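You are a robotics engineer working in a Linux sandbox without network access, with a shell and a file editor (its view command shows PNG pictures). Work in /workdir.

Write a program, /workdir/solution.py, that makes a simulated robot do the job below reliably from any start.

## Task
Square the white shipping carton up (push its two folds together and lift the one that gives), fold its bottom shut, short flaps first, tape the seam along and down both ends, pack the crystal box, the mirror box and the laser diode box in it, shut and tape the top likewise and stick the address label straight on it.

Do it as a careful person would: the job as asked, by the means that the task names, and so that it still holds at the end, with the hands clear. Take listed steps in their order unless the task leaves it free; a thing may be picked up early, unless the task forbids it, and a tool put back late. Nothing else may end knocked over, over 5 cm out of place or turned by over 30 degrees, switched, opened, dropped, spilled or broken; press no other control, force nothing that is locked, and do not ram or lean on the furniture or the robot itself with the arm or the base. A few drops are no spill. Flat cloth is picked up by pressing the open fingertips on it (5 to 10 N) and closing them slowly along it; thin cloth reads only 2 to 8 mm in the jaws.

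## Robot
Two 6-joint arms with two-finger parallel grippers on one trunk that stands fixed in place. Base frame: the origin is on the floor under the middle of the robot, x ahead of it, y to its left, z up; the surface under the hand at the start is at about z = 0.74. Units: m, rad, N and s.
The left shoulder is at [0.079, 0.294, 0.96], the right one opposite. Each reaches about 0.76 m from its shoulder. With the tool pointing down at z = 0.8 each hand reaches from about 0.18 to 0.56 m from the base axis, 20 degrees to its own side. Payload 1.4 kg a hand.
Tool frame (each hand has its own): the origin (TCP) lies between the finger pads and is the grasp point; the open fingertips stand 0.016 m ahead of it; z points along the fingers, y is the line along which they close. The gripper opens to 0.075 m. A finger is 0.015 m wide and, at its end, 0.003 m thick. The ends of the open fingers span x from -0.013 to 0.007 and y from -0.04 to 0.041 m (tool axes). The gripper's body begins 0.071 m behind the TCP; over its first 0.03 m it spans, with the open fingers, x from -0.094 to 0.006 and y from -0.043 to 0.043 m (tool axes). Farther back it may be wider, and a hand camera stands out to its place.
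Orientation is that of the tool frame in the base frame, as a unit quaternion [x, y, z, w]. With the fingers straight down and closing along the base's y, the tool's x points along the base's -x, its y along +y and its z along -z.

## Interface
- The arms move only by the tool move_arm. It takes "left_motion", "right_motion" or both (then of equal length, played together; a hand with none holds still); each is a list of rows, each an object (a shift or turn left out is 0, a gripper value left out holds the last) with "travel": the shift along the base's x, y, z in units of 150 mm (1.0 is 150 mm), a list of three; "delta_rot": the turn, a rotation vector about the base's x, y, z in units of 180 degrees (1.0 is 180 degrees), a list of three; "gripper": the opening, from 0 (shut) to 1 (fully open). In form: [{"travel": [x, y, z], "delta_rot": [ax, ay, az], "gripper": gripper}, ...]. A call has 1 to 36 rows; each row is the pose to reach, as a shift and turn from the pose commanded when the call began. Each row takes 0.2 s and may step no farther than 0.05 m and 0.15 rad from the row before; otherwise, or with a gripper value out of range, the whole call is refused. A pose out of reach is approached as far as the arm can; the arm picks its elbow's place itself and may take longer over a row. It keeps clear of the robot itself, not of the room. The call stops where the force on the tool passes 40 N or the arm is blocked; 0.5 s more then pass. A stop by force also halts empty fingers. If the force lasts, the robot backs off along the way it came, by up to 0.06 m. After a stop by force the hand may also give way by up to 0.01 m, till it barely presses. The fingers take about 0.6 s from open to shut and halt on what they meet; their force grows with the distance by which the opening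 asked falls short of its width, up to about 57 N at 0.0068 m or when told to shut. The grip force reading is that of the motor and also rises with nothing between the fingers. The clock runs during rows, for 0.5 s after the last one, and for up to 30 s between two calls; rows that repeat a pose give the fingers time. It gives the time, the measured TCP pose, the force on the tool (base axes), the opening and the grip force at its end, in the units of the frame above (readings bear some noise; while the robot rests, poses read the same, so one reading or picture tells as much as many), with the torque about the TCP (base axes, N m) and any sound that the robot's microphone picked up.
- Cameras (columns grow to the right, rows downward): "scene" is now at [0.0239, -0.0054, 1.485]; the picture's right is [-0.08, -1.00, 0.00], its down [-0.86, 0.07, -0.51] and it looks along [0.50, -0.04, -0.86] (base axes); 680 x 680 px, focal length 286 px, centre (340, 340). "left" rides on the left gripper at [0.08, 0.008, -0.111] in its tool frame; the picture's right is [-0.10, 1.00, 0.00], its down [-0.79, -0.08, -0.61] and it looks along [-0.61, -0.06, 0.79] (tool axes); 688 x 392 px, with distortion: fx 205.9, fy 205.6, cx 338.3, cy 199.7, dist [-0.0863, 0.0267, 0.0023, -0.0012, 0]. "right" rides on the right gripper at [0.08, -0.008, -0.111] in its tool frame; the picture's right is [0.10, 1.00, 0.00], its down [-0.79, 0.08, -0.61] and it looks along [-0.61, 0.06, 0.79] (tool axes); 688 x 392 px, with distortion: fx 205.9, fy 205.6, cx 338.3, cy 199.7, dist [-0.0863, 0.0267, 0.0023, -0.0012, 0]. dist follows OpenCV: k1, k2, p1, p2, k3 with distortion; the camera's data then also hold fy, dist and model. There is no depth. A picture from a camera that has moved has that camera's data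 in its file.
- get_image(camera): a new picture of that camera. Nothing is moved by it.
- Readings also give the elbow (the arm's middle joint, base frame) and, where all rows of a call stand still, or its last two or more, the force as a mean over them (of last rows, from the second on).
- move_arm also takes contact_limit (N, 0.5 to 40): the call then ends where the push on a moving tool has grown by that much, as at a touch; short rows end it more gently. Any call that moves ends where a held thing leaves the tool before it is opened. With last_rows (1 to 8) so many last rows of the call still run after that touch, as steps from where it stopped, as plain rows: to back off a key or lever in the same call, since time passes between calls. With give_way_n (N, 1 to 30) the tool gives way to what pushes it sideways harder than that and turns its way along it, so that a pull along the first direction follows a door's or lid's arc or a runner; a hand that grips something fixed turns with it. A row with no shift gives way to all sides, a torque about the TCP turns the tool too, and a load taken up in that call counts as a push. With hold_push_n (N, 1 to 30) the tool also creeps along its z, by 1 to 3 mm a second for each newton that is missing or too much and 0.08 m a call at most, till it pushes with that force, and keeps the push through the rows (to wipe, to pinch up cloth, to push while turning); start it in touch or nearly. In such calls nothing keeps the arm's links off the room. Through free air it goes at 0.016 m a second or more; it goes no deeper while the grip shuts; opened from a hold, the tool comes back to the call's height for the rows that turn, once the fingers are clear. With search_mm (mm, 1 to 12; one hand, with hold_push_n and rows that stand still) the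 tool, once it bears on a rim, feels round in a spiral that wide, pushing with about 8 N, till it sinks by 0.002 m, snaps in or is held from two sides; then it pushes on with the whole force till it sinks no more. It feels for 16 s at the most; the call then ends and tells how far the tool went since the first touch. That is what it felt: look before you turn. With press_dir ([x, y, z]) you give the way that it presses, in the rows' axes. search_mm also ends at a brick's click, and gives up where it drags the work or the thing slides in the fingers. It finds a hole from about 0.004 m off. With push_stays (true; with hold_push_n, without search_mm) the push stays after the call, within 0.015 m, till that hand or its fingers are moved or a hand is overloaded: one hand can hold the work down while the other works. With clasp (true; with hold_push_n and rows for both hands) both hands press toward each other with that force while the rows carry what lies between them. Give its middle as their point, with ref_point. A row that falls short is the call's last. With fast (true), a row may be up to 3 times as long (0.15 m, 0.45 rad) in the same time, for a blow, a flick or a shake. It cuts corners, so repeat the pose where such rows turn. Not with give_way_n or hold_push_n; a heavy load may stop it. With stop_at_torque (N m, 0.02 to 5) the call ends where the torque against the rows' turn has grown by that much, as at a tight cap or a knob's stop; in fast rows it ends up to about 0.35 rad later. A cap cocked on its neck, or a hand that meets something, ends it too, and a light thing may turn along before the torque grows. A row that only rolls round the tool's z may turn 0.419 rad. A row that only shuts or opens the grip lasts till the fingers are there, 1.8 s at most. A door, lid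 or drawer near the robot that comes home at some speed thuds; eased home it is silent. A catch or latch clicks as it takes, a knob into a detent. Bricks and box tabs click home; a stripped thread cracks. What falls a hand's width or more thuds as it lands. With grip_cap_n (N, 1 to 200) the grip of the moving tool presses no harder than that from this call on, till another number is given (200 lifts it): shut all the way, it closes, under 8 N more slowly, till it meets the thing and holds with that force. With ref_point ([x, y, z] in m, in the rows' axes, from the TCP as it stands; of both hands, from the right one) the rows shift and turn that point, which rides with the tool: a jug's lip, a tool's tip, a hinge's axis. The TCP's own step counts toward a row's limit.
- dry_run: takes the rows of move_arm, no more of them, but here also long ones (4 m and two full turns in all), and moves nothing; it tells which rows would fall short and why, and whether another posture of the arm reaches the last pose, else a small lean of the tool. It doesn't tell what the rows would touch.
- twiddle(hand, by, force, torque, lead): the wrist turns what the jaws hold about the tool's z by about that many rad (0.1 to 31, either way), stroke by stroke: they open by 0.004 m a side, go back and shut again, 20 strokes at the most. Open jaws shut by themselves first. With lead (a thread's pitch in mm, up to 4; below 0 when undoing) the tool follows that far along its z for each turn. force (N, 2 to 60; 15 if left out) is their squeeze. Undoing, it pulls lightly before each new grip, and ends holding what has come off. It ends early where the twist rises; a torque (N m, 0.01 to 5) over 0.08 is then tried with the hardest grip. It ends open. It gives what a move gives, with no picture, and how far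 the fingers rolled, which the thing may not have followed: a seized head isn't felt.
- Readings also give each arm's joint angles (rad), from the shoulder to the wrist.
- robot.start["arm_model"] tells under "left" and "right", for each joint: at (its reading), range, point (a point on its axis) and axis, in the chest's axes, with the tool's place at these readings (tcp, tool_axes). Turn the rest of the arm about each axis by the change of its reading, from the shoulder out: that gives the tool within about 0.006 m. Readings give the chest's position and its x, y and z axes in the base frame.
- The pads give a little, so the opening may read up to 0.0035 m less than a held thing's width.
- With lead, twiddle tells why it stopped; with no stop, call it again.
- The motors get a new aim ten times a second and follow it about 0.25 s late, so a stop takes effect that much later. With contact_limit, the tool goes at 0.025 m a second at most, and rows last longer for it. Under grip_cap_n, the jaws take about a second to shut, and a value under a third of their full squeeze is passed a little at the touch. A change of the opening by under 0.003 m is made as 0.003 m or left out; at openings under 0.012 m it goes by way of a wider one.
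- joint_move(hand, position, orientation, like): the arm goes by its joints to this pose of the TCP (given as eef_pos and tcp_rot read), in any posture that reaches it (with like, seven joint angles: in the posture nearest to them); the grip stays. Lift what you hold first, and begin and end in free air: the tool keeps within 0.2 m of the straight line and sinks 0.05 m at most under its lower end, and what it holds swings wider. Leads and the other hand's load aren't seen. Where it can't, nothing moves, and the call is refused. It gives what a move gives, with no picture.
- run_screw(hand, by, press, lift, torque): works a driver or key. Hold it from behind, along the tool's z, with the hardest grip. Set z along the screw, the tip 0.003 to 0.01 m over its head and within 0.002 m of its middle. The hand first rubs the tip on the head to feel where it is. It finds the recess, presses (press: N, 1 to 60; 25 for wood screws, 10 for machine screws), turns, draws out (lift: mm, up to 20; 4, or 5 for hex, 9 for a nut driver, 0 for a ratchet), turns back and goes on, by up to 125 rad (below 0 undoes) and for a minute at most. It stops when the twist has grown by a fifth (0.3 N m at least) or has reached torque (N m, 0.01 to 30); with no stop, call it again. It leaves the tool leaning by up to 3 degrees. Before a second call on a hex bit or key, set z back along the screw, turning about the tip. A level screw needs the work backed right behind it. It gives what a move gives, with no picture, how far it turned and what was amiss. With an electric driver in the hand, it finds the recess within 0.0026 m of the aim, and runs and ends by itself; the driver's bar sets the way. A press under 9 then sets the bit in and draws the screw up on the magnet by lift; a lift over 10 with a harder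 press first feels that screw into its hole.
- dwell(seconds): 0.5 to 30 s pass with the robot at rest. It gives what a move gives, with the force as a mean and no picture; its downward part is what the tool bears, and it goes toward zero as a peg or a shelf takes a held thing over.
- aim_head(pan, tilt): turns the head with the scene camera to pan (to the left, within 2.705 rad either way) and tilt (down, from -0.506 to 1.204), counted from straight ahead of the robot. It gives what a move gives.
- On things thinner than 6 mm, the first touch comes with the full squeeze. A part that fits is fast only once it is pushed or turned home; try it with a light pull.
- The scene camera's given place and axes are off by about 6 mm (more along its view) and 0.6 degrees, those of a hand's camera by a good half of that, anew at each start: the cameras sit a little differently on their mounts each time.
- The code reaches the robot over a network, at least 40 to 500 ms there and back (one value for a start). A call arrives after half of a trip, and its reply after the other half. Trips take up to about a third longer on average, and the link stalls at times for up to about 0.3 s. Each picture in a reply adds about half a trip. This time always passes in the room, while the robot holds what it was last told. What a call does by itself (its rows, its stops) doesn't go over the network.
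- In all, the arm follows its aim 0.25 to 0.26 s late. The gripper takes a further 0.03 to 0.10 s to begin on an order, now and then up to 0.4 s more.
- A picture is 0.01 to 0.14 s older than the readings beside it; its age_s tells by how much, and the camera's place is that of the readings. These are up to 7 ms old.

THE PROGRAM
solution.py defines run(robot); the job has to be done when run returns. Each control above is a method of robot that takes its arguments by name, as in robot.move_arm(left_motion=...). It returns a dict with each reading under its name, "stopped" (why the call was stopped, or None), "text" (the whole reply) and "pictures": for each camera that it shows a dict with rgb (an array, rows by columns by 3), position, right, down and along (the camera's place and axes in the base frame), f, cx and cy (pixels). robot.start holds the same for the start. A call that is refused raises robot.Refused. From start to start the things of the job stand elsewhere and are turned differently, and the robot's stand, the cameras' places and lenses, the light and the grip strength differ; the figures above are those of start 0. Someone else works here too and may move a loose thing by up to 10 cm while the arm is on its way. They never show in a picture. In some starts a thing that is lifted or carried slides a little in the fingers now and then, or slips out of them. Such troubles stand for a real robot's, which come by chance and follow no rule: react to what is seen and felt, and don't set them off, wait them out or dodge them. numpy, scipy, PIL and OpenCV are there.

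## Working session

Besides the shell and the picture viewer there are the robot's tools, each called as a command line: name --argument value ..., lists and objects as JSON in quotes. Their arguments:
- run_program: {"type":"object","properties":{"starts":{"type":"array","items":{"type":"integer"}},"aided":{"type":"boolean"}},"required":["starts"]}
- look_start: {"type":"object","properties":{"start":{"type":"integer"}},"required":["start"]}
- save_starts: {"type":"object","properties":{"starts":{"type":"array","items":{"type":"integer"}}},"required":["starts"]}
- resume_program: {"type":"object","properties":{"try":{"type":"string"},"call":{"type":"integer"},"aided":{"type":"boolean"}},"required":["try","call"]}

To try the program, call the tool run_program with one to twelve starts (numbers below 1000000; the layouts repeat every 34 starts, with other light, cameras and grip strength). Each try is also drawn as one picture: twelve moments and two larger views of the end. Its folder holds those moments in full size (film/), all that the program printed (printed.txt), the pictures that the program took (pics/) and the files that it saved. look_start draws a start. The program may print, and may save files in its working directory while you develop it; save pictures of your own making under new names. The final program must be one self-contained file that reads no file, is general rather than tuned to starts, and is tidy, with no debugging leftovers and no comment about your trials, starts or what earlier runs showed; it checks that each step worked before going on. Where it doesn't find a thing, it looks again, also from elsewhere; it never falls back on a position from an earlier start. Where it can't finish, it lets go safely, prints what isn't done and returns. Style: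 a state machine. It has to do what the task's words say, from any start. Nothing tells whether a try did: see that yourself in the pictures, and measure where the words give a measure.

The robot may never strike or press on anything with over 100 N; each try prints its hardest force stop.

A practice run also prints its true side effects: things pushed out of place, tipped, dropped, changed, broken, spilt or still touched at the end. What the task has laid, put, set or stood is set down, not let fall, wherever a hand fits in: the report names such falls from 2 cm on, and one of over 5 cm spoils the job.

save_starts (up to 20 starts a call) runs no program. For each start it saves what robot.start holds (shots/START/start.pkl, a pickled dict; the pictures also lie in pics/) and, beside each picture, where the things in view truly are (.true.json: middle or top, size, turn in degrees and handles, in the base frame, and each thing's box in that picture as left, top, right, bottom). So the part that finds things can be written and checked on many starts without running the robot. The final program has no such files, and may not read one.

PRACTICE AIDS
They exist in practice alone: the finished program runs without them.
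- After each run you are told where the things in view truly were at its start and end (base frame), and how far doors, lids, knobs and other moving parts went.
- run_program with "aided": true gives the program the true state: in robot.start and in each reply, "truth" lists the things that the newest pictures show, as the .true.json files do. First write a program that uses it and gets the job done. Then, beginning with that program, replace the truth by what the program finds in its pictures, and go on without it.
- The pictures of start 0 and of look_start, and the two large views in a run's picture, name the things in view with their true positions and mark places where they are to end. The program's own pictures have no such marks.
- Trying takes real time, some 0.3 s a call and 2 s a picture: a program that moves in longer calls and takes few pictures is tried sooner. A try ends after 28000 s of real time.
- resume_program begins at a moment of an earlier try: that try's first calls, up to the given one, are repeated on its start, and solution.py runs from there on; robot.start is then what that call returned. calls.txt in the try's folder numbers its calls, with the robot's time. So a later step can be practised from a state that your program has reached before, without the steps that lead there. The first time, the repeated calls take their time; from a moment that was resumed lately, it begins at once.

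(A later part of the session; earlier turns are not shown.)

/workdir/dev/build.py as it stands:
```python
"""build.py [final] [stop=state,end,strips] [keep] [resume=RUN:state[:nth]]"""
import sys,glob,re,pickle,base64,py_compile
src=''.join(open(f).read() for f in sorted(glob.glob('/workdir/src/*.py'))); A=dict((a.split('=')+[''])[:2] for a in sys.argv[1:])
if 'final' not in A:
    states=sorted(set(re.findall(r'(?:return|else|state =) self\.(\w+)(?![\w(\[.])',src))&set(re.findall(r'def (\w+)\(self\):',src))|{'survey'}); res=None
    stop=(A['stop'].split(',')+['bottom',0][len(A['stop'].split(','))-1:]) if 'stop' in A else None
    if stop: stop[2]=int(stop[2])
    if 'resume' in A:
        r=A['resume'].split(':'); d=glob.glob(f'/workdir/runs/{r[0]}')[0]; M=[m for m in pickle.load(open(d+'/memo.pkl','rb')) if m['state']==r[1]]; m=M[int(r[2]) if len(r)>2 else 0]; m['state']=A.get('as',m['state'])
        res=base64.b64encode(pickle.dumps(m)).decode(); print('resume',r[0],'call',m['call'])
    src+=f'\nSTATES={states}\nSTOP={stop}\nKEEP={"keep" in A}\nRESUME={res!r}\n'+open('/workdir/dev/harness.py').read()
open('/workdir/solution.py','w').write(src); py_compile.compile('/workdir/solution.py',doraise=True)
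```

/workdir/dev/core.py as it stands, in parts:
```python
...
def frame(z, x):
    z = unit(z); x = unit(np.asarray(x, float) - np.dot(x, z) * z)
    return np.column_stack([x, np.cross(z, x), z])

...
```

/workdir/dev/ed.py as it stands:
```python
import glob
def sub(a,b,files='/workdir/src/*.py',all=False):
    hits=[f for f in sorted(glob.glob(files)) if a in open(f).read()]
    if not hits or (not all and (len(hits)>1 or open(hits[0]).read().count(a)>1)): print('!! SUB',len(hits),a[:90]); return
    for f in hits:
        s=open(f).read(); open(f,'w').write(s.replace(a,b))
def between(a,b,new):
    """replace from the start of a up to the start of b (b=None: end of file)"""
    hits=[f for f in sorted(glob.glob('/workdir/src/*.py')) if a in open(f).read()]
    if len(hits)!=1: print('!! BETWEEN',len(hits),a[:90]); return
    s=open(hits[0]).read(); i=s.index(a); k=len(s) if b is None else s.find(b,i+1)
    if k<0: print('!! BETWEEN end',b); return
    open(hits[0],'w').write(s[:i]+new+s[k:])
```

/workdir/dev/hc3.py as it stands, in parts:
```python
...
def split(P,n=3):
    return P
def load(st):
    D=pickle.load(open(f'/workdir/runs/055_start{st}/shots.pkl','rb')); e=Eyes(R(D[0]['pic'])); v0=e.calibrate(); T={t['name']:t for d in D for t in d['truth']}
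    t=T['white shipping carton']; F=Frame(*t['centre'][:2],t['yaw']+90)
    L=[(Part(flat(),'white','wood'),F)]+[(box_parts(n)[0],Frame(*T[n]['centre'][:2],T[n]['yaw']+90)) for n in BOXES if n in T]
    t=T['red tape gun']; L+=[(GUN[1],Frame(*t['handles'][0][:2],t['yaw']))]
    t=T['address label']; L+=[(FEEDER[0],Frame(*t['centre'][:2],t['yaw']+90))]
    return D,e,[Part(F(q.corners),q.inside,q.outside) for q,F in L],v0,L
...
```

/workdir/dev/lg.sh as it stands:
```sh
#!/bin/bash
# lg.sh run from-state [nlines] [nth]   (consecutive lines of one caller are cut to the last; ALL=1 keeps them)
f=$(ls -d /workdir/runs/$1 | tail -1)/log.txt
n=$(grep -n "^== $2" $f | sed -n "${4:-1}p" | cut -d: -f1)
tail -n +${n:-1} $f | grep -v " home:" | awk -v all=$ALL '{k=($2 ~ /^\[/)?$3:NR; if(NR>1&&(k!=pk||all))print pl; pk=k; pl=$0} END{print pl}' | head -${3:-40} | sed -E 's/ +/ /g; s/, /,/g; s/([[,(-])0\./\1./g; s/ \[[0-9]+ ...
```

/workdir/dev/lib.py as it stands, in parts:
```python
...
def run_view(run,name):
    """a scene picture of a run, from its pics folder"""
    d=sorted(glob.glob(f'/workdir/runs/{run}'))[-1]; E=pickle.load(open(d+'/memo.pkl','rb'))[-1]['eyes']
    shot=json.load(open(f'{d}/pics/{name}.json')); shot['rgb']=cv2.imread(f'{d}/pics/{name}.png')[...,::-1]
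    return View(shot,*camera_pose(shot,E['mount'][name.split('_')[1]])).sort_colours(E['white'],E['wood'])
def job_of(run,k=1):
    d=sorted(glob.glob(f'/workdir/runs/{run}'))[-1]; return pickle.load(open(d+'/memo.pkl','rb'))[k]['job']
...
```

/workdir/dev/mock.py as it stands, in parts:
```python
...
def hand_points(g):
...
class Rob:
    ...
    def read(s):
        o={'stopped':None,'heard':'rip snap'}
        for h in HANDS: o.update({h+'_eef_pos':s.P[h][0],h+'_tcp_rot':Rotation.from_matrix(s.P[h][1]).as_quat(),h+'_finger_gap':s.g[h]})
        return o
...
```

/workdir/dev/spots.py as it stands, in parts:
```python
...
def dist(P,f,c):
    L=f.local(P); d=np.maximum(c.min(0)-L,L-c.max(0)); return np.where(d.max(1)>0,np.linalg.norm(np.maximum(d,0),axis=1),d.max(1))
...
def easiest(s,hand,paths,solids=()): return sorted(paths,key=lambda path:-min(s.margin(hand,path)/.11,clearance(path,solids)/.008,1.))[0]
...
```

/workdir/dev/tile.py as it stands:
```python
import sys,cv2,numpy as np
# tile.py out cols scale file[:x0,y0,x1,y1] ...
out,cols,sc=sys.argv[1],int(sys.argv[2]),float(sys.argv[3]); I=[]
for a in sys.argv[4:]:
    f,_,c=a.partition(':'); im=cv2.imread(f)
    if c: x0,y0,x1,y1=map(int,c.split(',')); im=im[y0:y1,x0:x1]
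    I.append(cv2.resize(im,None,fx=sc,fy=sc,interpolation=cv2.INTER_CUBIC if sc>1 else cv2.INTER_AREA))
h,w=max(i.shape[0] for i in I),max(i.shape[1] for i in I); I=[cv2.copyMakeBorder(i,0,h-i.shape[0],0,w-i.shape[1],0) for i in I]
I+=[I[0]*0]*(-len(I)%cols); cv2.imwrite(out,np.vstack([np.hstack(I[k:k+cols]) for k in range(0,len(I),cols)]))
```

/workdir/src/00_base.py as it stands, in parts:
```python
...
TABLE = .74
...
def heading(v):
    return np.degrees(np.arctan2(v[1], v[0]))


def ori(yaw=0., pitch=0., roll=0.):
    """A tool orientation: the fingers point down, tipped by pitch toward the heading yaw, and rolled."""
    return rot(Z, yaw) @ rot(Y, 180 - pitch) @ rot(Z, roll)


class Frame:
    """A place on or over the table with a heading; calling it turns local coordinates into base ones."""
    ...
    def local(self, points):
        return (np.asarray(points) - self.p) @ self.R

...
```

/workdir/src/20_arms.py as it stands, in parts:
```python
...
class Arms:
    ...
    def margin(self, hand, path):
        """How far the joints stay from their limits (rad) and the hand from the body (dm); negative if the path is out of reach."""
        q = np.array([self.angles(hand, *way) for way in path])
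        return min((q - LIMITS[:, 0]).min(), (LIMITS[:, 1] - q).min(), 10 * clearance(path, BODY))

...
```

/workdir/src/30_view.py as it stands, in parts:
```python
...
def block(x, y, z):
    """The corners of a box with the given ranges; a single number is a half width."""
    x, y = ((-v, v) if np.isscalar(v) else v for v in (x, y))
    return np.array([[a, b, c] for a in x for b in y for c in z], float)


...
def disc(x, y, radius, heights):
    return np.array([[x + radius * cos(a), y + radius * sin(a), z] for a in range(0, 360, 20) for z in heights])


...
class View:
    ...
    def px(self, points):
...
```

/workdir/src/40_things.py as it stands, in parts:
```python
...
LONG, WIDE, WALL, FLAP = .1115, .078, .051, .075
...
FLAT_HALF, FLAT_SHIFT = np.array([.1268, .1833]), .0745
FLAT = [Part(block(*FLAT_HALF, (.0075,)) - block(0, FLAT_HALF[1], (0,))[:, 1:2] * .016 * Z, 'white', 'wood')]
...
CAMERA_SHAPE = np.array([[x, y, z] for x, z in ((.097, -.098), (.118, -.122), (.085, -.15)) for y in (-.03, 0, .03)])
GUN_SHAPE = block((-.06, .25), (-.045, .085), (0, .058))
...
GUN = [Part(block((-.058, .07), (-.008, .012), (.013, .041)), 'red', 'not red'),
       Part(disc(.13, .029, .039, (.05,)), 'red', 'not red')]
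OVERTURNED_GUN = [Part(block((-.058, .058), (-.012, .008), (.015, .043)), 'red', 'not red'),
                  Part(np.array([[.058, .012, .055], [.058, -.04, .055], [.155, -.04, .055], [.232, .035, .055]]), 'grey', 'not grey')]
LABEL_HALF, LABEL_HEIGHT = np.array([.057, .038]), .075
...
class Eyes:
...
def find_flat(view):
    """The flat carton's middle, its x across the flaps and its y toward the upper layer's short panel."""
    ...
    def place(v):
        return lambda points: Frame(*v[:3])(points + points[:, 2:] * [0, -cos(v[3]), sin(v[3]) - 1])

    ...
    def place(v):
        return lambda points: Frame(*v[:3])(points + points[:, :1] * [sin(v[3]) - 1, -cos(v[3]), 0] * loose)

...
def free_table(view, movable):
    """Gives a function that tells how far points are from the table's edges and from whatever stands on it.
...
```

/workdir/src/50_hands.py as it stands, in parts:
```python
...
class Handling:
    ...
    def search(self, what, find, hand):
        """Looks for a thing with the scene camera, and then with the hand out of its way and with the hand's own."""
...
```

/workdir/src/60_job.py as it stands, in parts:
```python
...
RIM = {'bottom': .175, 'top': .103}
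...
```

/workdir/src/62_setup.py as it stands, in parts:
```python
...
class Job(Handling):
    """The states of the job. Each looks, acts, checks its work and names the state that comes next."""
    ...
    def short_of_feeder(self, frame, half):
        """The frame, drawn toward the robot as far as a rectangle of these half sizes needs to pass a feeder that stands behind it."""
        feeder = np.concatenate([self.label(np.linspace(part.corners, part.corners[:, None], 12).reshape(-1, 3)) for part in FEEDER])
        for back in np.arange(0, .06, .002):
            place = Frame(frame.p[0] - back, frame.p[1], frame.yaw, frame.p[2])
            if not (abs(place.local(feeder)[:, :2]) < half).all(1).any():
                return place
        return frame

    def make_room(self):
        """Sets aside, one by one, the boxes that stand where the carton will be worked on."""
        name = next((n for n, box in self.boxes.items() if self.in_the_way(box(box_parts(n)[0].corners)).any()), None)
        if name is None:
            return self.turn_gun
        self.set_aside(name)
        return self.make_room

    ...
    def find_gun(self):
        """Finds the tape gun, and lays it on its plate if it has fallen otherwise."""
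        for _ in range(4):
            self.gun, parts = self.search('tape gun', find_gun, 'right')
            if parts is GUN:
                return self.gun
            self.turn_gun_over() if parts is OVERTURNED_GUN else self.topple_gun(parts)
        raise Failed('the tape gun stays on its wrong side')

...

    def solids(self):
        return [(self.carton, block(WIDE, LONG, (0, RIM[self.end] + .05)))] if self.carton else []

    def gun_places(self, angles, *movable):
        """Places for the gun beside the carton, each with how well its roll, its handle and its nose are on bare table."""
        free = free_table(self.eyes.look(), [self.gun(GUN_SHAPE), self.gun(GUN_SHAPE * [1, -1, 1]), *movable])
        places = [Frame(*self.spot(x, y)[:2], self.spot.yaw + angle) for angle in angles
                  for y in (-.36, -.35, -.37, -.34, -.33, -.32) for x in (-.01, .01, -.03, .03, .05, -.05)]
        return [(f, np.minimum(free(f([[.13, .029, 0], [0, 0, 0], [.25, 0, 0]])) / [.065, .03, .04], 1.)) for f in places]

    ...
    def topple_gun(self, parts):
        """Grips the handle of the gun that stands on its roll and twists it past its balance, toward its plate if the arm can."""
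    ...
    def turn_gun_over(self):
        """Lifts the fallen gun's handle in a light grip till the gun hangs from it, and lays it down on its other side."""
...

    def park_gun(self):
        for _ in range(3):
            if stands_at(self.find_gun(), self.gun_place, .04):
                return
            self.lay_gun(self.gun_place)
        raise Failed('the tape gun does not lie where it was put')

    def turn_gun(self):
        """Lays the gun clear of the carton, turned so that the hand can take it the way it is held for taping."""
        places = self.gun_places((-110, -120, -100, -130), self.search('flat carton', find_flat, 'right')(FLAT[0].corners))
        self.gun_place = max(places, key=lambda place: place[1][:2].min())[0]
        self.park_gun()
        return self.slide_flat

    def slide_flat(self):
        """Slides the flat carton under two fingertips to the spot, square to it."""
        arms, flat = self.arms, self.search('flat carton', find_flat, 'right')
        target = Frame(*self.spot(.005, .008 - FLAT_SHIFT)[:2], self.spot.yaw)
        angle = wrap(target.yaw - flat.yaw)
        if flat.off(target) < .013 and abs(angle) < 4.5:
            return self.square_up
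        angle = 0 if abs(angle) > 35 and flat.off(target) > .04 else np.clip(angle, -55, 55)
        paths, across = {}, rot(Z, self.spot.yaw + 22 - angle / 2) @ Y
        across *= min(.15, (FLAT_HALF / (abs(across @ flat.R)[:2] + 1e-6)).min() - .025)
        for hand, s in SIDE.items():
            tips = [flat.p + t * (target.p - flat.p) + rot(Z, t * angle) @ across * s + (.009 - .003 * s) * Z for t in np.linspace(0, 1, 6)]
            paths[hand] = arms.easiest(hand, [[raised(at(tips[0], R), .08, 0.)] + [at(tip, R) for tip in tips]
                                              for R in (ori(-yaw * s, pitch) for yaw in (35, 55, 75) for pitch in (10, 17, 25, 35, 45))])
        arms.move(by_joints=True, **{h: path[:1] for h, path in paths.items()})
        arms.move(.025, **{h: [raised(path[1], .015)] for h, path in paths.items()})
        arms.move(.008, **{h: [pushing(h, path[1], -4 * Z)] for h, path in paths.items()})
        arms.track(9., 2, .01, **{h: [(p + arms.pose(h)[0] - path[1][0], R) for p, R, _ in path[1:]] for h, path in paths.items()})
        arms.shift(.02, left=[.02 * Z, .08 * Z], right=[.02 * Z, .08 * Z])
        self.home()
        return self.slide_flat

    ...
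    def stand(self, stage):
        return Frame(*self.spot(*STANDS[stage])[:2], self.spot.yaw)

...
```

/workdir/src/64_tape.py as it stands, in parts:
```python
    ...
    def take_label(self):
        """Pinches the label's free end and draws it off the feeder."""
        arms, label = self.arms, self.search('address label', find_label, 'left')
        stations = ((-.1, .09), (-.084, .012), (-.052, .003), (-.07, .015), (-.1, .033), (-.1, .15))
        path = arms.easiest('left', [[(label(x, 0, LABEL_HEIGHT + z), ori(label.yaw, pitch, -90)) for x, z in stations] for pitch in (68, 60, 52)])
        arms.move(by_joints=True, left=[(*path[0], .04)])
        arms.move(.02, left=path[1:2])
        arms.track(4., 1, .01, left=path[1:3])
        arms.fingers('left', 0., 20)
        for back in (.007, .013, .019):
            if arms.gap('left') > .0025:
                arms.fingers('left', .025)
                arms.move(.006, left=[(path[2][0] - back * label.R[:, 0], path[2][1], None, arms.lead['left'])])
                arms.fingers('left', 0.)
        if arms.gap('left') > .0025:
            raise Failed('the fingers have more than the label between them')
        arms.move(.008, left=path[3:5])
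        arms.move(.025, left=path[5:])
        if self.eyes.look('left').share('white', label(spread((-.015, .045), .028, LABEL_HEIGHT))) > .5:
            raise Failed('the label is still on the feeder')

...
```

```bash
cd /workdir && cat > dev/lay.py <<'E'
exec(open('/workdir/dev/spots.py').read().split("if __name__")[0])
import json
for s in range(34):
    d=json.load(open(f'/workdir/shots/{s}/pics/000_scene.true.json')); T={t['name']:t for t in (d if isinstance(d,list) else d['things'])}
    if 'address label' not in T or 'label feeder' not in T: print(s,'-'); continue
    a,b=np.array(T['address label']['centre']),np.array(T['label feeder']['centre']); j=Job(Rob); j.label=L=Frame(*a[:2],heading(b-a))
    j.spot=j.short_of_feeder(j.spot,(FLAT_HALF[0]+.012,.06))
    back=[round(1e3*max((f.p-j.short_of_feeder(f,(WIDE+.006,LONG+.006)).p)[0] for f in [Frame(*j.stand(e).p[:2],a) for a in range(0,180,10)])) for e in ('bottom','top')]
    stations = ((-.1, .09), (-.084, .012), (-.052, .003), (-.07, .015), (-.1, .033), (-.1, .15)); o=[]
    for dy in (0,-.04):
      for pitch in (68,60,52):
        path=[(L(x, 0, LABEL_HEIGHT + z), ori(L.yaw, pitch, -90)) for x, z in stations]
        P=np.concatenate([p+np.r_[hand_points(.04),CAMERA_SHAPE]@R.T for p,R in path]); c=j.stand('top'); c=Frame(c.p[0],c.p[1]+dy,0)
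        o.append(f"{np.degrees(j.arms.margin('left',path)):.0f}/{1e3*dist(P,c,block(WIDE,LONG,(0,.107))).min():.0f}")
    if j.spot.p[0]<.41 or max(back) or min(int(x.split('/')[1]) for x in o[:3])<25 or max(int(x.split('/')[0]) for x in o[:3])<6: print(s,np.round(L.pose,2),'spot',round(j.spot.p[0],3),'back',back,*o)
E
python3 dev/lay.py
```

```text
2 [  0.57  -0.1  -48.18] spot 0.362 back [6, 12] 36/-20 38/-6 40/8 36/12 38/15 40/15
3 -
7 [0.61 0.11 2.2 ] spot 0.41 back [0, 0] 15/10 12/12 9/25 15/50 12/51 9/56
8 [0.55 0.12 6.58] spot 0.41 back [0, 0] 9/7 5/13 2/26 9/47 5/50 2/57
9 [0.45 0.22 0.  ] spot 0.41 back [0, 0] -27/153 -5/152 1/152 -27/189 -5/189 1/189
10 [ 0.59  0.17 24.62] spot 0.41 back [0, 0] -5/4 -11/16 -15/31 -5/42 -11/48 -15/58
12 [ 0.58  0.14 18.43] spot 0.41 back [0, 0] -0/-2 -6/6 -10/23 -0/31 -6/35 -10/46
15 [ 0.41  0.32 -4.57] spot 0.41 back [0, 0] -22/268 -5/265 1/263 -22/305 -5/302 1/300
19 [0.62 0.1  0.  ] spot 0.41 back [0, 0] 17/9 14/10 12/24 17/49 14/49 12/53
21 [ 0.44  0.21 -2.2 ] spot 0.41 back [0, 0] -29/150 -5/149 0/148 -29/185 -5/184 0/183
24 [ 0.49  0.16 12.99] spot 0.41 back [0, 0] 0/36 -5/36 -8/43 0/75 -5/76 -8/80
25 [0.69 0.1  6.58] spot 0.41 back [0, 0] 14/-2 10/12 7/22 14/26 10/31 7/42
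29 [ 0.6   0.08 -6.58] spot 0.41 back [0, 0] 21/16 18/17 17/27 21/56 18/56 17/60
31 [ 0.43  0.2  12.99] spot 0.41 back [0, 0] -4/99 -8/100 -11/101 -4/133 -8/134 -11/134
33 -
```

```bash
cd /workdir && cat > /tmp/e.py <<'E'
import sys; sys.path.insert(0,'dev')
from ed import *
sub('''        path = arms.easiest('left', [[(label(x, 0, LABEL_HEIGHT + z), ori(label.yaw, pitch, -90)) for x, z in stations] for pitch in (68, 60, 52)])
''','''        paths = [[(label(x, 0, LABEL_HEIGHT + z), ori(label.yaw, pitch, -90)) for x, z in stations] for pitch in (68, 60, 52)]
        path = arms.easiest('left', paths, self.solids(.004))
''')
sub('''    def solids(self):
        return [(self.carton, block(WIDE, LONG, (0, RIM[self.end] + .05)))] if self.carton else []''','''    def solids(self, flaps=.05):
        return [(self.carton, block(WIDE, LONG, (0, RIM[self.end] + flaps)))] if self.carton else []''')
sub('''            self.turn_gun_over() if parts is OVERTURNED_GUN else self.topple_gun(parts)
''','''            if parts is OVERTURNED_GUN:
                self.turn_gun_over()
            else:
                self.topple_gun(parts)
''')
E
python3 /tmp/e.py; python3 dev/build.py stop=turn_gun
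```

```text
(no output)
```

run_program --starts '[36,67]' --aided true

```text
start 36: the program ran to its end; ended at 119 s after 74 calls; force stops 0; side effects: none; picture: runs/133_start36/film.png
truly, at the start (base frame, m): crystal box middle [0.487, 0.108, 0.757], turned 2.0 degrees; white shipping carton inside top [0.414, -0.269, 0.818], turned -132.0 degrees; mirror box middle [0.476, -0.053, 0.757], turned -175.0 degrees; laser diode box middle [0.346, -0.086, 0.755], turned -66.0 degrees; address label middle [0.57, -0.101, 0.815], turned -139.0 degrees; white shipping carton back bottom flap middle [0.281, -0.351, 0.751], turned to 0.0 degrees (shut 90.0, open 0.0); white shipping carton back wall middle [0.347, -0.41, 0.751], turned to 178.0 degrees (shut 90.0, open 0.0); white shipping carton right bottom flap middle [0.261, -0.379, 0.744], turned to -0.0 degrees (shut 90.0, open 0.0); white shipping carton front bottom flap middle [0.382, -0.239, 0.742], turned to 0.0 degrees (shut 90.0, open 0.0); white shipping carton left bottom flap middle [0.408, -0.216, 0.748], turned to 0.0 degrees (shut 90.0, open 0.0); white shipping carton left wall middle [0.471, -0.273, 0.748], turned to 2.0 degrees (shut 90.0, open 0.0); white shipping carton back top flap middle [0.413, -0.47, 0.751], turned to 0.0 degrees (shut 90.0, open 0.0); white shipping carton front top flap middle [0.514, -0.358, 0.742], turned to 0.0 degrees (shut 90.0, open 0.0); white shipping carton left top flap middle [0.534, -0.329, 0.748], turned to 0.0 degrees (shut 90.0, open 0.0); leaflet middle [0.446, -0.637, 0.873], turned -136.0 degrees; label feeder middle [0.587, -0.12, 0.777], turned -139.0 degrees
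truly, at the end (base frame, m): white shipping carton middle [0.448, -0.299, 0.742], turned -132.0 degrees; crystal box middle [0.48, 0.092, 0.757], turned 89.0 degrees; white shipping carton inside top [0.414, -0.269, 0.818], turned -132.0 degrees; mirror box middle [0.539, 0.204, 0.757], turned -126.0 degrees; laser diode box middle [0.603, 0.116, 0.755], turned -82.0 degrees; address label middle [0.57, -0.101, 0.815], turned -139.0 degrees; white shipping carton back bottom flap middle [0.281, -0.351, 0.751], turned to 0.0 degrees (shut 90.0, open 0.0); white shipping carton back wall middle [0.347, -0.41, 0.751], turned to 178.0 degrees (shut 90.0, open 0.0); red tape gun middle [0.013, -0.526, 0.769], turned -30.0 degrees; white shipping carton back top flap middle [0.413, -0.47, 0.751], turned to 0.0 degrees (shut 90.0, open 0.0); leaflet middle [0.446, -0.637, 0.873], turned -136.0 degrees; white shipping carton front bottom flap middle [0.382, -0.239, 0.742], turned to 0.0 degrees (shut 90.0, open 0.0); white shipping carton front top flap middle [0.514, -0.358, 0.742], turned to 0.0 degrees (shut 90.0, open 0.0); white shipping carton left bottom flap middle [0.408, -0.216, 0.748], turned to 0.0 degrees (shut 90.0, open 0.0); white shipping carton left wall middle [0.471, -0.273, 0.748], turned to 2.0 degrees (shut 90.0, open 0.0); white shipping carton left top flap middle [0.534, -0.329, 0.748], turned to 0.0 degrees (shut 90.0, open 0.0)
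truly, parts that move: white shipping carton back bottom flap turns from 90 (shut) to 0 (open) degrees: 0 at the start, 0 to 0 on the way, 0 at the end; white shipping carton back wall turns from 90 (shut) to 0 (open) degrees: 178 at the start, 178 to 178 on the way, 178 at the end; white shipping carton right bottom flap turns from 90 (shut) to 0 (open) degrees: -0 at the start, -0 to -0 on the way, -0 at the end; white shipping carton front bottom flap turns from 90 (shut) to 0 (open) degrees: 0 at the start, 0 to 0 on the way, 0 at the end; white shipping carton left bottom flap turns from 90 (shut) to 0 (open) degrees: 0 at the start, 0 to 0 on the way, 0 at the end; white shipping carton left wall turns from 90 (shut) to 0 (open) degrees: 2 at the start, 2 to 2 on the way, 2 at the end; white shipping carton back top flap turns from 90 (shut) to 0 (open) degrees: 0 at the start, 0 to 0 on the way, 0 at the end; white shipping carton front top flap turns from 90 (shut) to 0 (open) degrees: 0 at the start, 0 to 0 on the way, 0 at the end
The job is at its end.

start 67: the program ran to its end; ended at 115 s after 68 calls; force stops 0; side effects: none; picture: runs/133_start67/film.png
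truly, at the start (base frame, m): crystal box middle [0.469, -0.038, 0.757], turned -64.0 degrees; white shipping carton inside top [0.355, -0.165, 0.818], turned -160.0 degrees; mirror box middle [0.407, 0.016, 0.757], turned 141.0 degrees; laser diode box middle [0.551, 0.163, 0.755], turned 34.0 degrees; address label middle [0.615, -0.052, 0.815], turned -114.0 degrees; white shipping carton back bottom flap middle [0.199, -0.175, 0.751], turned to 0.0 degrees (shut 90.0, open 0.0); white shipping carton front bottom flap middle [0.34, -0.123, 0.742], turned to 0.0 degrees (shut 90.0, open 0.0); white shipping carton left bottom flap middle [0.374, -0.115, 0.748], turned to 0.0 degrees (shut 90.0, open 0.0); white shipping carton back wall middle [0.23, -0.258, 0.751], turned to 178.0 degrees (shut 90.0, open 0.0); white shipping carton left wall middle [0.404, -0.195, 0.748], turned to 2.0 degrees (shut 90.0, open 0.0); white shipping carton right bottom flap middle [0.168, -0.191, 0.744], turned to -0.0 degrees (shut 90.0, open 0.0); white shipping carton back top flap middle [0.261, -0.342, 0.751], turned to 0.0 degrees (shut 90.0, open 0.0); white shipping carton front top flap middle [0.401, -0.29, 0.742], turned to 0.0 degrees (shut 90.0, open 0.0); white shipping carton left top flap middle [0.433, -0.274, 0.748], turned to 0.0 degrees (shut 90.0, open 0.0); label feeder middle [0.639, -0.063, 0.777], turned -114.0 degrees; red tape gun middle [0.175, -0.482, 0.769], turned -16.0 degrees
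truly, at the end (base frame, m): crystal box middle [0.604, 0.24, 0.757], turned -120.0 degrees; white shipping carton inside top [0.354, -0.165, 0.818], turned -160.0 degrees; mirror box middle [0.465, 0.103, 0.757], turned 89.0 degrees; laser diode box middle [0.551, 0.163, 0.755], turned 34.0 degrees; address label middle [0.615, -0.052, 0.815], turned -114.0 degrees; red tape gun middle [0.175, -0.482, 0.769], turned -16.0 degrees; white shipping carton back top flap middle [0.261, -0.342, 0.751], turned to 0.0 degrees (shut 90.0, open 0.0); white shipping carton back wall middle [0.23, -0.259, 0.751], turned to 178.0 degrees (shut 90.0, open 0.0); leaflet middle [0.54, -0.514, 0.873], turned -135.0 degrees; white shipping carton front top flap middle [0.401, -0.29, 0.742], turned to 0.0 degrees (shut 90.0, open 0.0); white shipping carton left top flap middle [0.433, -0.274, 0.748], turned to 0.0 degrees (shut 90.0, open 0.0); white shipping carton back bottom flap middle [0.199, -0.176, 0.751], turned to 0.0 degrees (shut 90.0, open 0.0); white shipping carton left wall middle [0.403, -0.194, 0.748], turned to 2.0 degrees (shut 90.0, open 0.0)
truly, parts that move: white shipping carton back bottom flap turns from 90 (shut) to 0 (open) degrees: 0 at the start, 0 to 0 on the way, 0 at the end; white shipping carton front bottom flap turns from 90 (shut) to 0 (open) degrees: 0 at the start, 0 to 0 on the way, 0 at the end; white shipping carton left bottom flap turns from 90 (shut) to 0 (open) degrees: 0 at the start, 0 to 0 on the way, 0 at the end; white shipping carton back wall turns from 90 (shut) to 0 (open) degrees: 178 at the start, 178 to 178 on the way, 178 at the end; white shipping carton left wall turns from 90 (shut) to 0 (open) degrees: 2 at the start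, 2 to 2 on the way, 2 at the end; white shipping carton right bottom flap turns from 90 (shut) to 0 (open) degrees: -0 at the start, -0 to -0 on the way, -0 at the end; white shipping carton back top flap turns from 90 (shut) to 0 (open) degrees: 0 at the start, 0 to 0 on the way, 0 at the end; white shipping carton front top flap turns from 90 (shut) to 0 (open) degrees: 0 at the start, 0 to 0 on the way, 0 at the end
The job is at its end.
```

```bash
cd /workdir && for s in 36 67; do ALL=1 dev/lg.sh 133_start$s 'survey' 12 | grep -v ODD | cut -c1-200 | head -8; done; a=$(ls runs/133_start36/pics/*scene.png | tail -1); b=$(ls runs/133_start67/pics/*scene.png | tail -1); python3 dev/tile.py /tmp/a.png 2 1.2 $a:0,100,680,560 $b:0,100,680,560
```

```text
== survey bottom call 0 t 0 | 
 ? find_flat (.398,-.352,-41.4) 
 ? find_gun ('(-.075,-.492,329.6)',True) 
 ? find_label (.571,-.101,311.2) 
 ? find_box mirror box (.476,-.052,4.3) 
 ? find_box laser diode box (.347,-.085,22.8) 
 ? find_box crystal box (.487,.108,94.4) 
 10 :1030 l e[2,2,4] F[0,0,-2] g75 | w2
== survey bottom call 0 t 0 | 
 ? find_flat (.300,-.231,-69.5) 
 ? find_gun None 
 6 :855 r e[-2,1,1] F[0,0,0] g75 m12 | w2
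 ? find_gun None 
 ? find_gun None 
 10 :855 r e[1,1,1] F[0,0,-1] g75 m13 | w2
 ? find_gun None 
```

View /tmp/a.png

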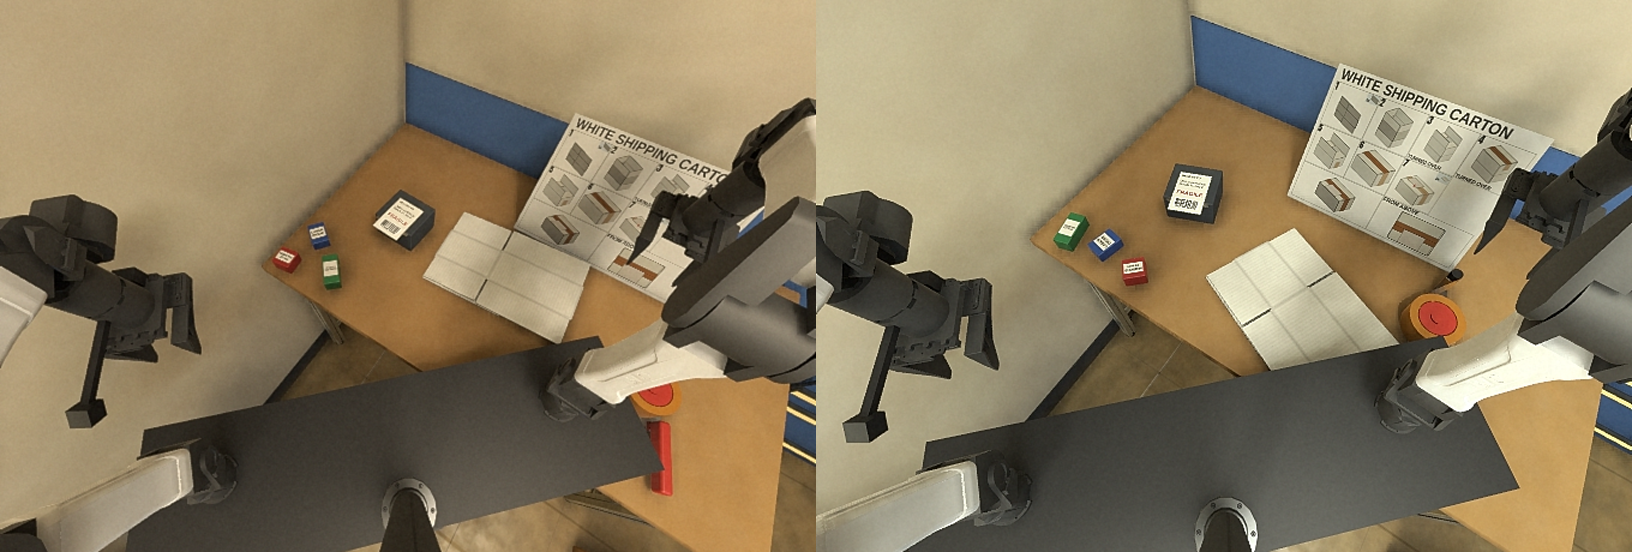

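```bash
cd /workdir && cat > /tmp/g.py <<'E'
exec(open('/workdir/dev/lib.py').read())
ims=[]
for s in (36,67):
    run=f'133_start{s}'; name=os.path.basename(sorted(glob.glob(f'/workdir/runs/{run}/pics/*scene.png'))[-1])[:-4]
    v=run_view(run,name); J=job_of(run,-1); gun=J['gun'] if isinstance(J['gun'],Frame) else None
    print(s,{k:(J[k].pose if hasattr(J[k],'pose') else J[k]) for k in ('gun','spot')})
    flat=find_flat(v); gun=J['gun']; spot=J['spot']
    free=free_table(v,[gun(GUN_SHAPE),gun(GUN_SHAPE*[1,-1,1]),flat(FLAT[0].corners)])
    im=np.ascontiguousarray(v.rgb[...,::-1]).astype(np.uint8)
    for x in np.arange(0,.6,.02):
        for y in np.arange(-.8,-.3,.02):
            d=free([x,y,TABLE])[0]; c=(0,255,0) if d>.06 else (0,255,255) if d>.03 else (255,0,0) if d>.005 else None
            if c: cv2.circle(im,tuple(v.px(np.array([[x,y,TABLE]]))[0].astype(int)),1,c,-1)
    for a,col in ((-110,(0,0,255)),(-140,(255,0,255))):
        f=Frame(*spot(-.01,-.35)[:2],a)
        for P in (disc(.13,.029,.0525,(0,)),block((-.058,.07),.011,(0,))[[0,1,3,2]],disc(.2345,-.0325,.0125,(0,))): cv2.polylines(im,[v.px(f(P)).astype(np.int32)],True,col,1)
    f=Frame(*spot(.005,.008-FLAT_SHIFT)[:2],0); cv2.polylines(im,[v.px(f(block(*FLAT_HALF,(0,))[[0,1,3,2]])).astype(np.int32)],True,(0,0,0),1)
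    ims.append(cv2.resize(im[180:520,280:680],None,fx=2,fy=2))
cv2.imwrite('/tmp/a.png',np.hstack(ims))
E
python3 /tmp/g.py; sed -n 1,200p dev/harness.py | cut -c1-200
```

```text
36 {'gun': ('F', np.float64(-0.07528757405582323), np.float64(-0.49162907806516826), np.float64(329.57606139611096)), 'spot': ('F', np.float64(0.364), np.float64(-0.105), np.float64(0.0))}


# ======== development harness (not in the final program)
import pickle as _pk, base64 as _b64, traceback as _tb, sys as _sys
_LOG = open('log.txt', 'w'); _MEM = []; _T = {}; _J = [None]; _N = [0]
def log(*a): print(*a, file=_LOG, flush=True)
def _trs():
    T = {k.replace('white shipping ', ''): v for k, v in _T.items()}; o = ''
    if 'carton' in T: t = T['carton']; o += f"C{t['centre']} y{t['yaw']:.0f} t{t['tilt']}"
    A = {k.split()[1][:2] + k.split()[2][0]: t['now'] for k, t in T.items() if 'now' in t}
    if 'carton right wall' in T and 'carton' in T and abs(T['carton right wall']['centre'][2] - t['centre'][2]) > .001: o += f" rz{T['carton right wall']['centre'][2]}"
    if 'baw' in A: o += f" w{180 - A['baw']:.0f}"
    if 'address label' in T and 'label' in _who(): t = T['address label']; return f"L{t['centre']} y{t['yaw']} t{t.get('tilt')} " + o[:22]
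    for k in sorted(A, key=lambda k: k[::-1]):
        if k[2] != 'w' and abs(A[k]) > 2.5 and not (_J[0].end == 'top' and k[2] == 'b' and abs(A[k] - 90) < 2): o += f' {k}={A[k]:.0f}'
    return o
def _trc():
    t = _T.get('white shipping carton')
    if not t: return ''
    c = np.array(t['centre']); yaw = t['yaw'] + 90
    if t['tilt'] > 45: c = c + rot(Z, yaw) @ [.0765, 0, 0]
    return f"T({c[0]:.3f},{c[1]:.3f},{yaw:.1f})"
def _ff(f): return 'None' if f is None else f'({f.p[0]:.3f},{f.p[1]:.3f},{f.yaw:.1f})'
_USUAL = {'stopped', 'text', 'heard', 'truth', 'pictures'}
class _Rob:
    def __init__(s, r): s.r = r; s.start = r.start; s.Refused = r.Refused; s.t = r.start['time_s']
    def __getattr__(s, k):
        f = getattr(s.r, k)
        def g(**kw):
            o = f(**kw); _N[0] += 1; s.t = o.get('time_s', s.t)
            if k == 'dry_run': log('   dry', [str(v)[:90] for kk, v in o.items() if 'short' in kk])
            if k == 'move_arm':
                _odd = {kk: str(v)[:200] for kk, v in o.items() if kk not in _USUAL and kk not in s.start and v and 'allow a turn' not in kk and 'mean force' not in kk}
                if _odd and not o['stopped']: log('   ODD', _odd)
                _w = [round(float(np.linalg.norm(o[h + '_wrist_force']))) for h in HANDS]
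                if max(_w) > 26: log('   W', _w, [np.round(o[h + '_wrist_force']).astype(int).tolist() for h in HANDS])
            if o.get('truth'): _T.update({t['name']: t for t in o['truth']})
            if k == 'move_arm' and MOST_ROWS < 36 and 'red tape gun' in _T:
                p, R = np.array(o['right_eef_pos']), Rotation.from_quat(o['right_tcp_rot']).as_matrix(); t = _T['red tape gun']
                log('     H', round(s.t, 1), np.round(p, 3), np.round(R.T @ (np.array(t['centre']) - p) * 1e3), t['centre'], t.get('tilt'), o['right_finger_gap'], o['right_grip_force'], o.get('heard',
            if k == 'get_image' and KEEP: _PICS.append(dict(t=s.t, cam=kw['camera'], pic=o['pictures'][kw['camera']], truth=dict(_T), who=_who(), read={k: v for k, v in _J[0].arms.last.items() if k.st
            return o
        return g
_PICS = []
def _who():
    f = _sys._getframe(2); L = []
    while f:
        if isinstance(f.f_locals.get('self'), Handling) and f.f_code.co_name not in ('run', 'w'): L.append(f'{f.f_code.co_name}:{f.f_lineno}')
        f = f.f_back
    return '<'.join(L[:2])
_mv = Arms.move
def _move(s, *a, **k):
    try: _mv(s, *a, **k)
    finally:
        o = f'  {_N[0]} [{s.robot.t:.0f}] {_who()}'
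        for h in HANDS:
            if h in k:
                p, R = s.pose(h); g = s.goal[h]
                o += f" {h[0]} e{np.round((p - g[0]) * 1e3).astype(int).tolist()} a{np.degrees(np.linalg.norm(rotvec(R @ g[1].T))):.0f} F{np.round(s.push(h)).astype(int).tolist()} g{s.gap(h) * 1e3:.0f
                lag = (s.aim[h][0] - s.reading(h)[0]) * 1e3
                if np.linalg.norm(lag) > 46: o += f' LAG{np.linalg.norm(lag):.0f}'
        if s.carrying:
            for n, t in _T.items():
                for h in HANDS:
                    if _J[0].way_back[h] and ('gun' in n) == (h == 'right') and 'carton' not in n and 'label' not in n:
                        p, R = s.pose(h); c = R.T @ (np.array(t['centre']) - p)
                        if np.linalg.norm(c) < (.15 if h == 'right' else .04): o += f" H{np.round(c * 1e3).astype(int).tolist()} gf{s.last[h + '_grip_force']:.0f}"
        log(o.replace(', ', ','), s.heard, s.last['stopped'] or '', '|', _trs())
        for kk, vv in s.last.items():
            if 'out of reach' in kk: log('   OOR', kk[:5], vv, [(np.round(s.reading(h)[0], 3).tolist(), np.round(s.last[h + '_joint angles'], 2).tolist()) for h in HANDS if h in kk])
Arms.move = _move
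def _spy(name):
    f = globals()[name]
    def w(*a, **k):
        o = f(*a, **k); log('  ?', name, *[x for x in a if isinstance(x, (str, int, float))], _ff(o) if o is None or isinstance(o, Frame) else (_ff(o[0]), np.round(o[1], 1).tolist() if np.isscalar(o[1
    globals()[name] = w
for _n in [n for n in list(globals()) if n.startswith('find_') or n == 'refine']: _spy(_n)
def _wrap_state(name):
    f = getattr(Job, name)
    def w(self):
        _MEM.append(dict(call=_N[0], state=name, job={k: (('F', *v.pose) if isinstance(v, Frame) else {n: ('F', *b.pose) for n, b in v.items()} if k == 'boxes' else v) for k, v in vars(self).items() i
                         arms={k: v for k, v in vars(self.arms).items() if k not in ('robot', 'last')}, eyes={k: v for k, v in vars(self.eyes).items() if k not in ('robot', 'arms')}))
        _MEM[-1] = _pk.loads(_pk.dumps(_MEM[-1])); _pk.dump(_MEM, open('memo.pkl', 'wb'))
        log(f'== {name} {self.end} call {_N[0]} t {self.robot.t:.0f} |', _trs())
        if STOP and name == STOP[0] and self.end == STOP[1] and self.strips >= STOP[2] and len(_MEM) > 1: return None
        try: return f(self)
        except Exception as e: log('!!', name, repr(e)); raise
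    w.__name__ = name; setattr(Job, name, w)
for _n in STATES: _wrap_state(_n)
def run(robot):
    j = _J[0] = Job(_Rob(robot))
    if RESUME:
        m = _pk.loads(_b64.b64decode(RESUME)); _N[0] = m['call']; un = lambda v: Frame(*v[1:]) if isinstance(v, tuple) and isinstance(v[0], str) else {n: un(b) for n, b in v.items()} if isinstance(v, 
        vars(j).update({k: un(v) for k, v in m['job'].items()}); vars(j.arms).update(m['arms']); vars(j.eyes).update(m['eyes']); j.survey = getattr(j, m['state'])
    try: j.run()
    except Exception: log(_tb.format_exc()); print(_tb.format_exc()[-600:])
    log('END', _trs(), {h: np.round(np.r_[np.degrees(e[:6]), e[6:] * 1e3], 1).tolist() for h, e in j.arms.error.items()})
    if KEEP: _pk.dump(_PICS, open('pics.pkl', 'wb'))Traceback (most recent call last):
  File "/tmp/g.py", line 8, in <module>
    free=free_table(v,[gun(GUN_SHAPE),gun(GUN_SHAPE*[1,-1,1]),flat(FLAT[0].corners)])
                       ~~~^^^^^^^^^^^
TypeError: 'tuple' object is not callable
```

View /tmp/a.png

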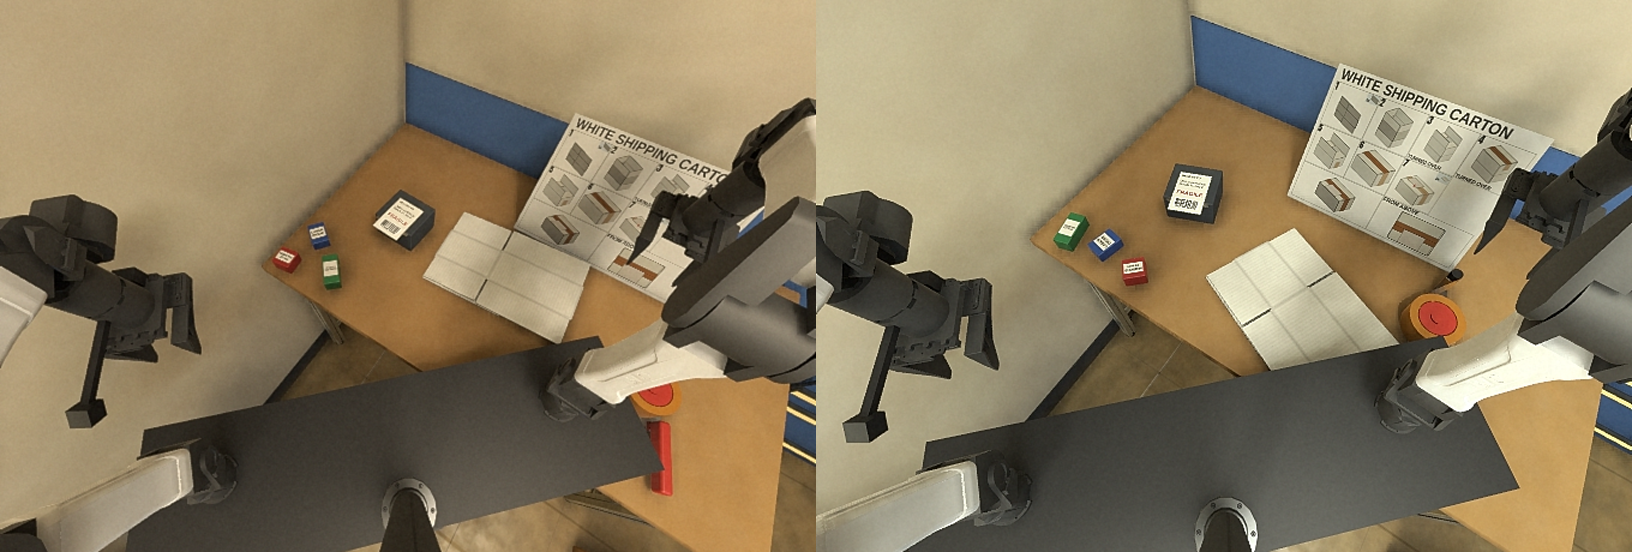

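```bash
cd /workdir && sed -i "s/gun=J\['gun'\]; spot=J\['spot'\]/gun=Frame(*J['gun'][1:]); spot=Frame(*J['spot'][1:])/" /tmp/g.py && python3 /tmp/g.py
```

```text
36 {'gun': ('F', np.float64(-0.07528757405582323), np.float64(-0.49162907806516826), np.float64(329.57606139611096)), 'spot': ('F', np.float64(0.364), np.float64(-0.105), np.float64(0.0))}
67 {'gun': ('F', np.float64(0.0731075577866507), np.float64(-0.4813267279492123), np.float64(347.49849750319885)), 'spot': ('F', np.float64(0.40399999999999997), np.float64(-0.105), np.float64(0.0))}
```

View /tmp/a.png

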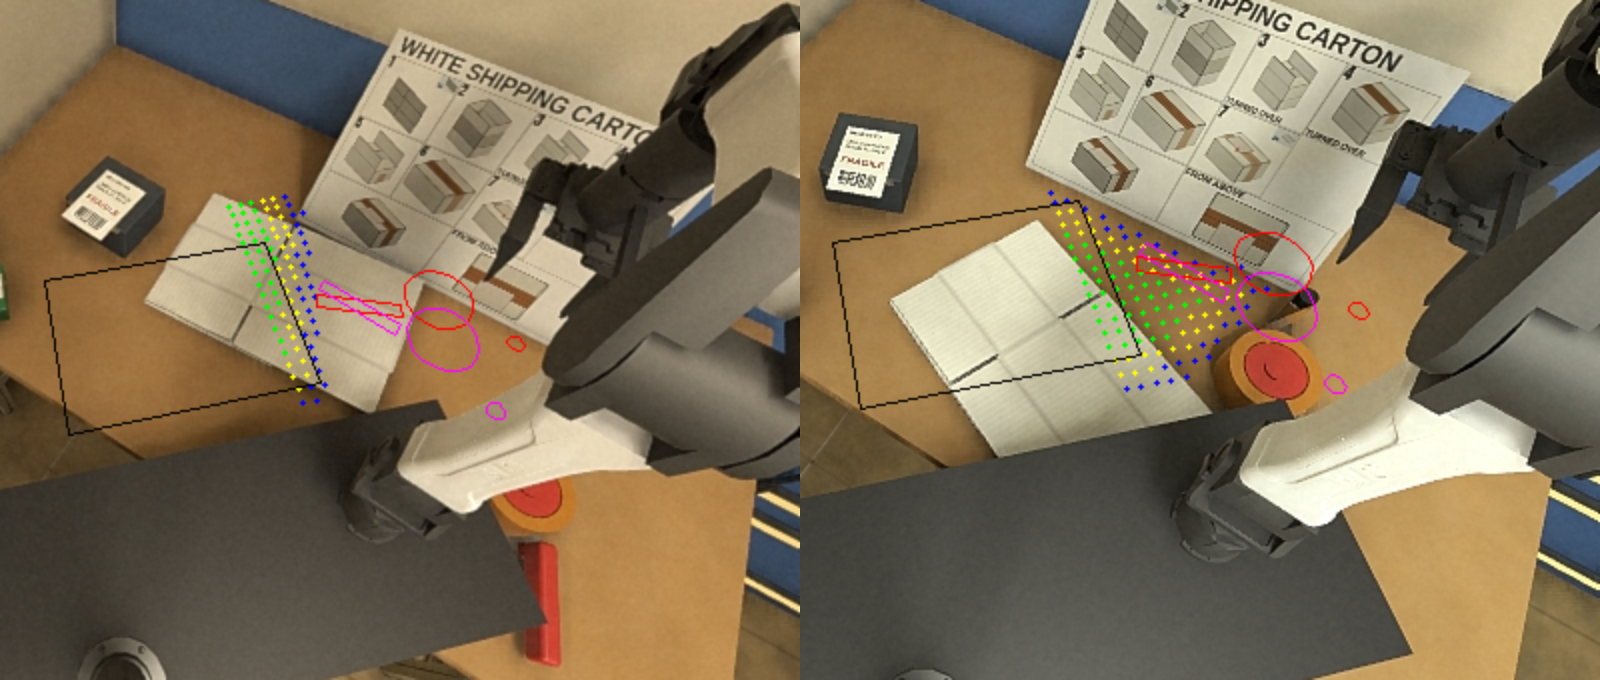

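```bash
cd /workdir && python3 - <<'E'
import json,glob,numpy as np
o=[]
for s in range(34):
    T={}
    for f in glob.glob(f'/workdir/shots/{s}/pics/*.true.json'):
        d=json.load(open(f)); T.update({t['name']:t for t in (d if isinstance(d,list) else d['things'])})
    g=T.get('red tape gun')
    o.append(f"{s}:{g['centre'][0]:.2f},{g['centre'][1]:.2f},{g['yaw']:.0f}" if g else f'{s}:-')
print(' '.join(o))
E
cat > /tmp/e.py <<'E'
import sys; sys.path.insert(0,'dev')
from ed import *
sub('''    def park_gun(self):
        for _ in range(3):''','''    def park_gun(self, *movable):
        """Lays the gun clear of the carton, turned so that the hand can take it the way it is held for taping."""
        if self.gun_place is None:
            self.gun_place = max(self.gun_places((-110, -120, -100, -130, -140, -150), *movable), key=lambda place: place[1][:2].min())[0]
        for _ in range(3):''')
between("    def turn_gun(self):","    def slide_flat(self):",'''    def clear_gun(self):
        """Takes the gun out of the carton's way, unless it lies back beside the robot."""
        if self.spot.local(self.gun(GUN[1].corners))[:, 0].max() > -FLAT_HALF[0] - .015:
            self.park_gun(self.search('flat carton', find_flat, 'right')(FLAT[0].corners))
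        return self.slide_flat

''')
sub("return self.turn_gun\n","return self.clear_gun\n")
sub('''        angle = 0 if abs(angle) > 35''','''        target = min((self.short_of_feeder(Frame(*target.p[:2], flat.yaw + part), FLAT_HALF + .008) for part in np.linspace(0, angle, 12)),
                     key=lambda frame: frame.p[0])
        angle = 0 if abs(angle) > 35''')
sub("np.arange(0, .06, .002)","np.arange(0, .1, .002)")
E
python3 /tmp/e.py; python3 dev/build.py resume=133_start36:turn_gun as=clear_gun stop=return_gun,top
```

```text
0:- 1:0.47,-0.45,19 2:- 3:- 4:- 5:- 6:- 7:0.48,-0.47,33 8:- 9:- 10:- 11:0.50,-0.46,24 12:0.47,-0.48,24 13:- 14:0.42,-0.45,5 15:0.34,-0.36,-10 16:- 17:- 18:- 19:0.54,-0.45,17 20:- 21:- 22:- 23:- 24:- 25:- 26:0.51,-0.51,-13 27:- 28:- 29:0.46,-0.41,-9 30:0.45,-0.48,4 31:0.39,-0.36,5 32:- 33:0.17,-0.48,-16
resume 133_start36 call 74
```

```bash
cd /workdir && python3 - <<'E'
import sys; sys.path.insert(0,'dev')
from ed import *
sub("if self.spot.local(self.gun(GUN[1].corners))","if self.spot.local(self.find_gun()(GUN[1].corners))")
E
python3 dev/build.py resume=133_start36:turn_gun as=clear_gun stop=tip_over
```

```text
resume 133_start36 call 74
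```

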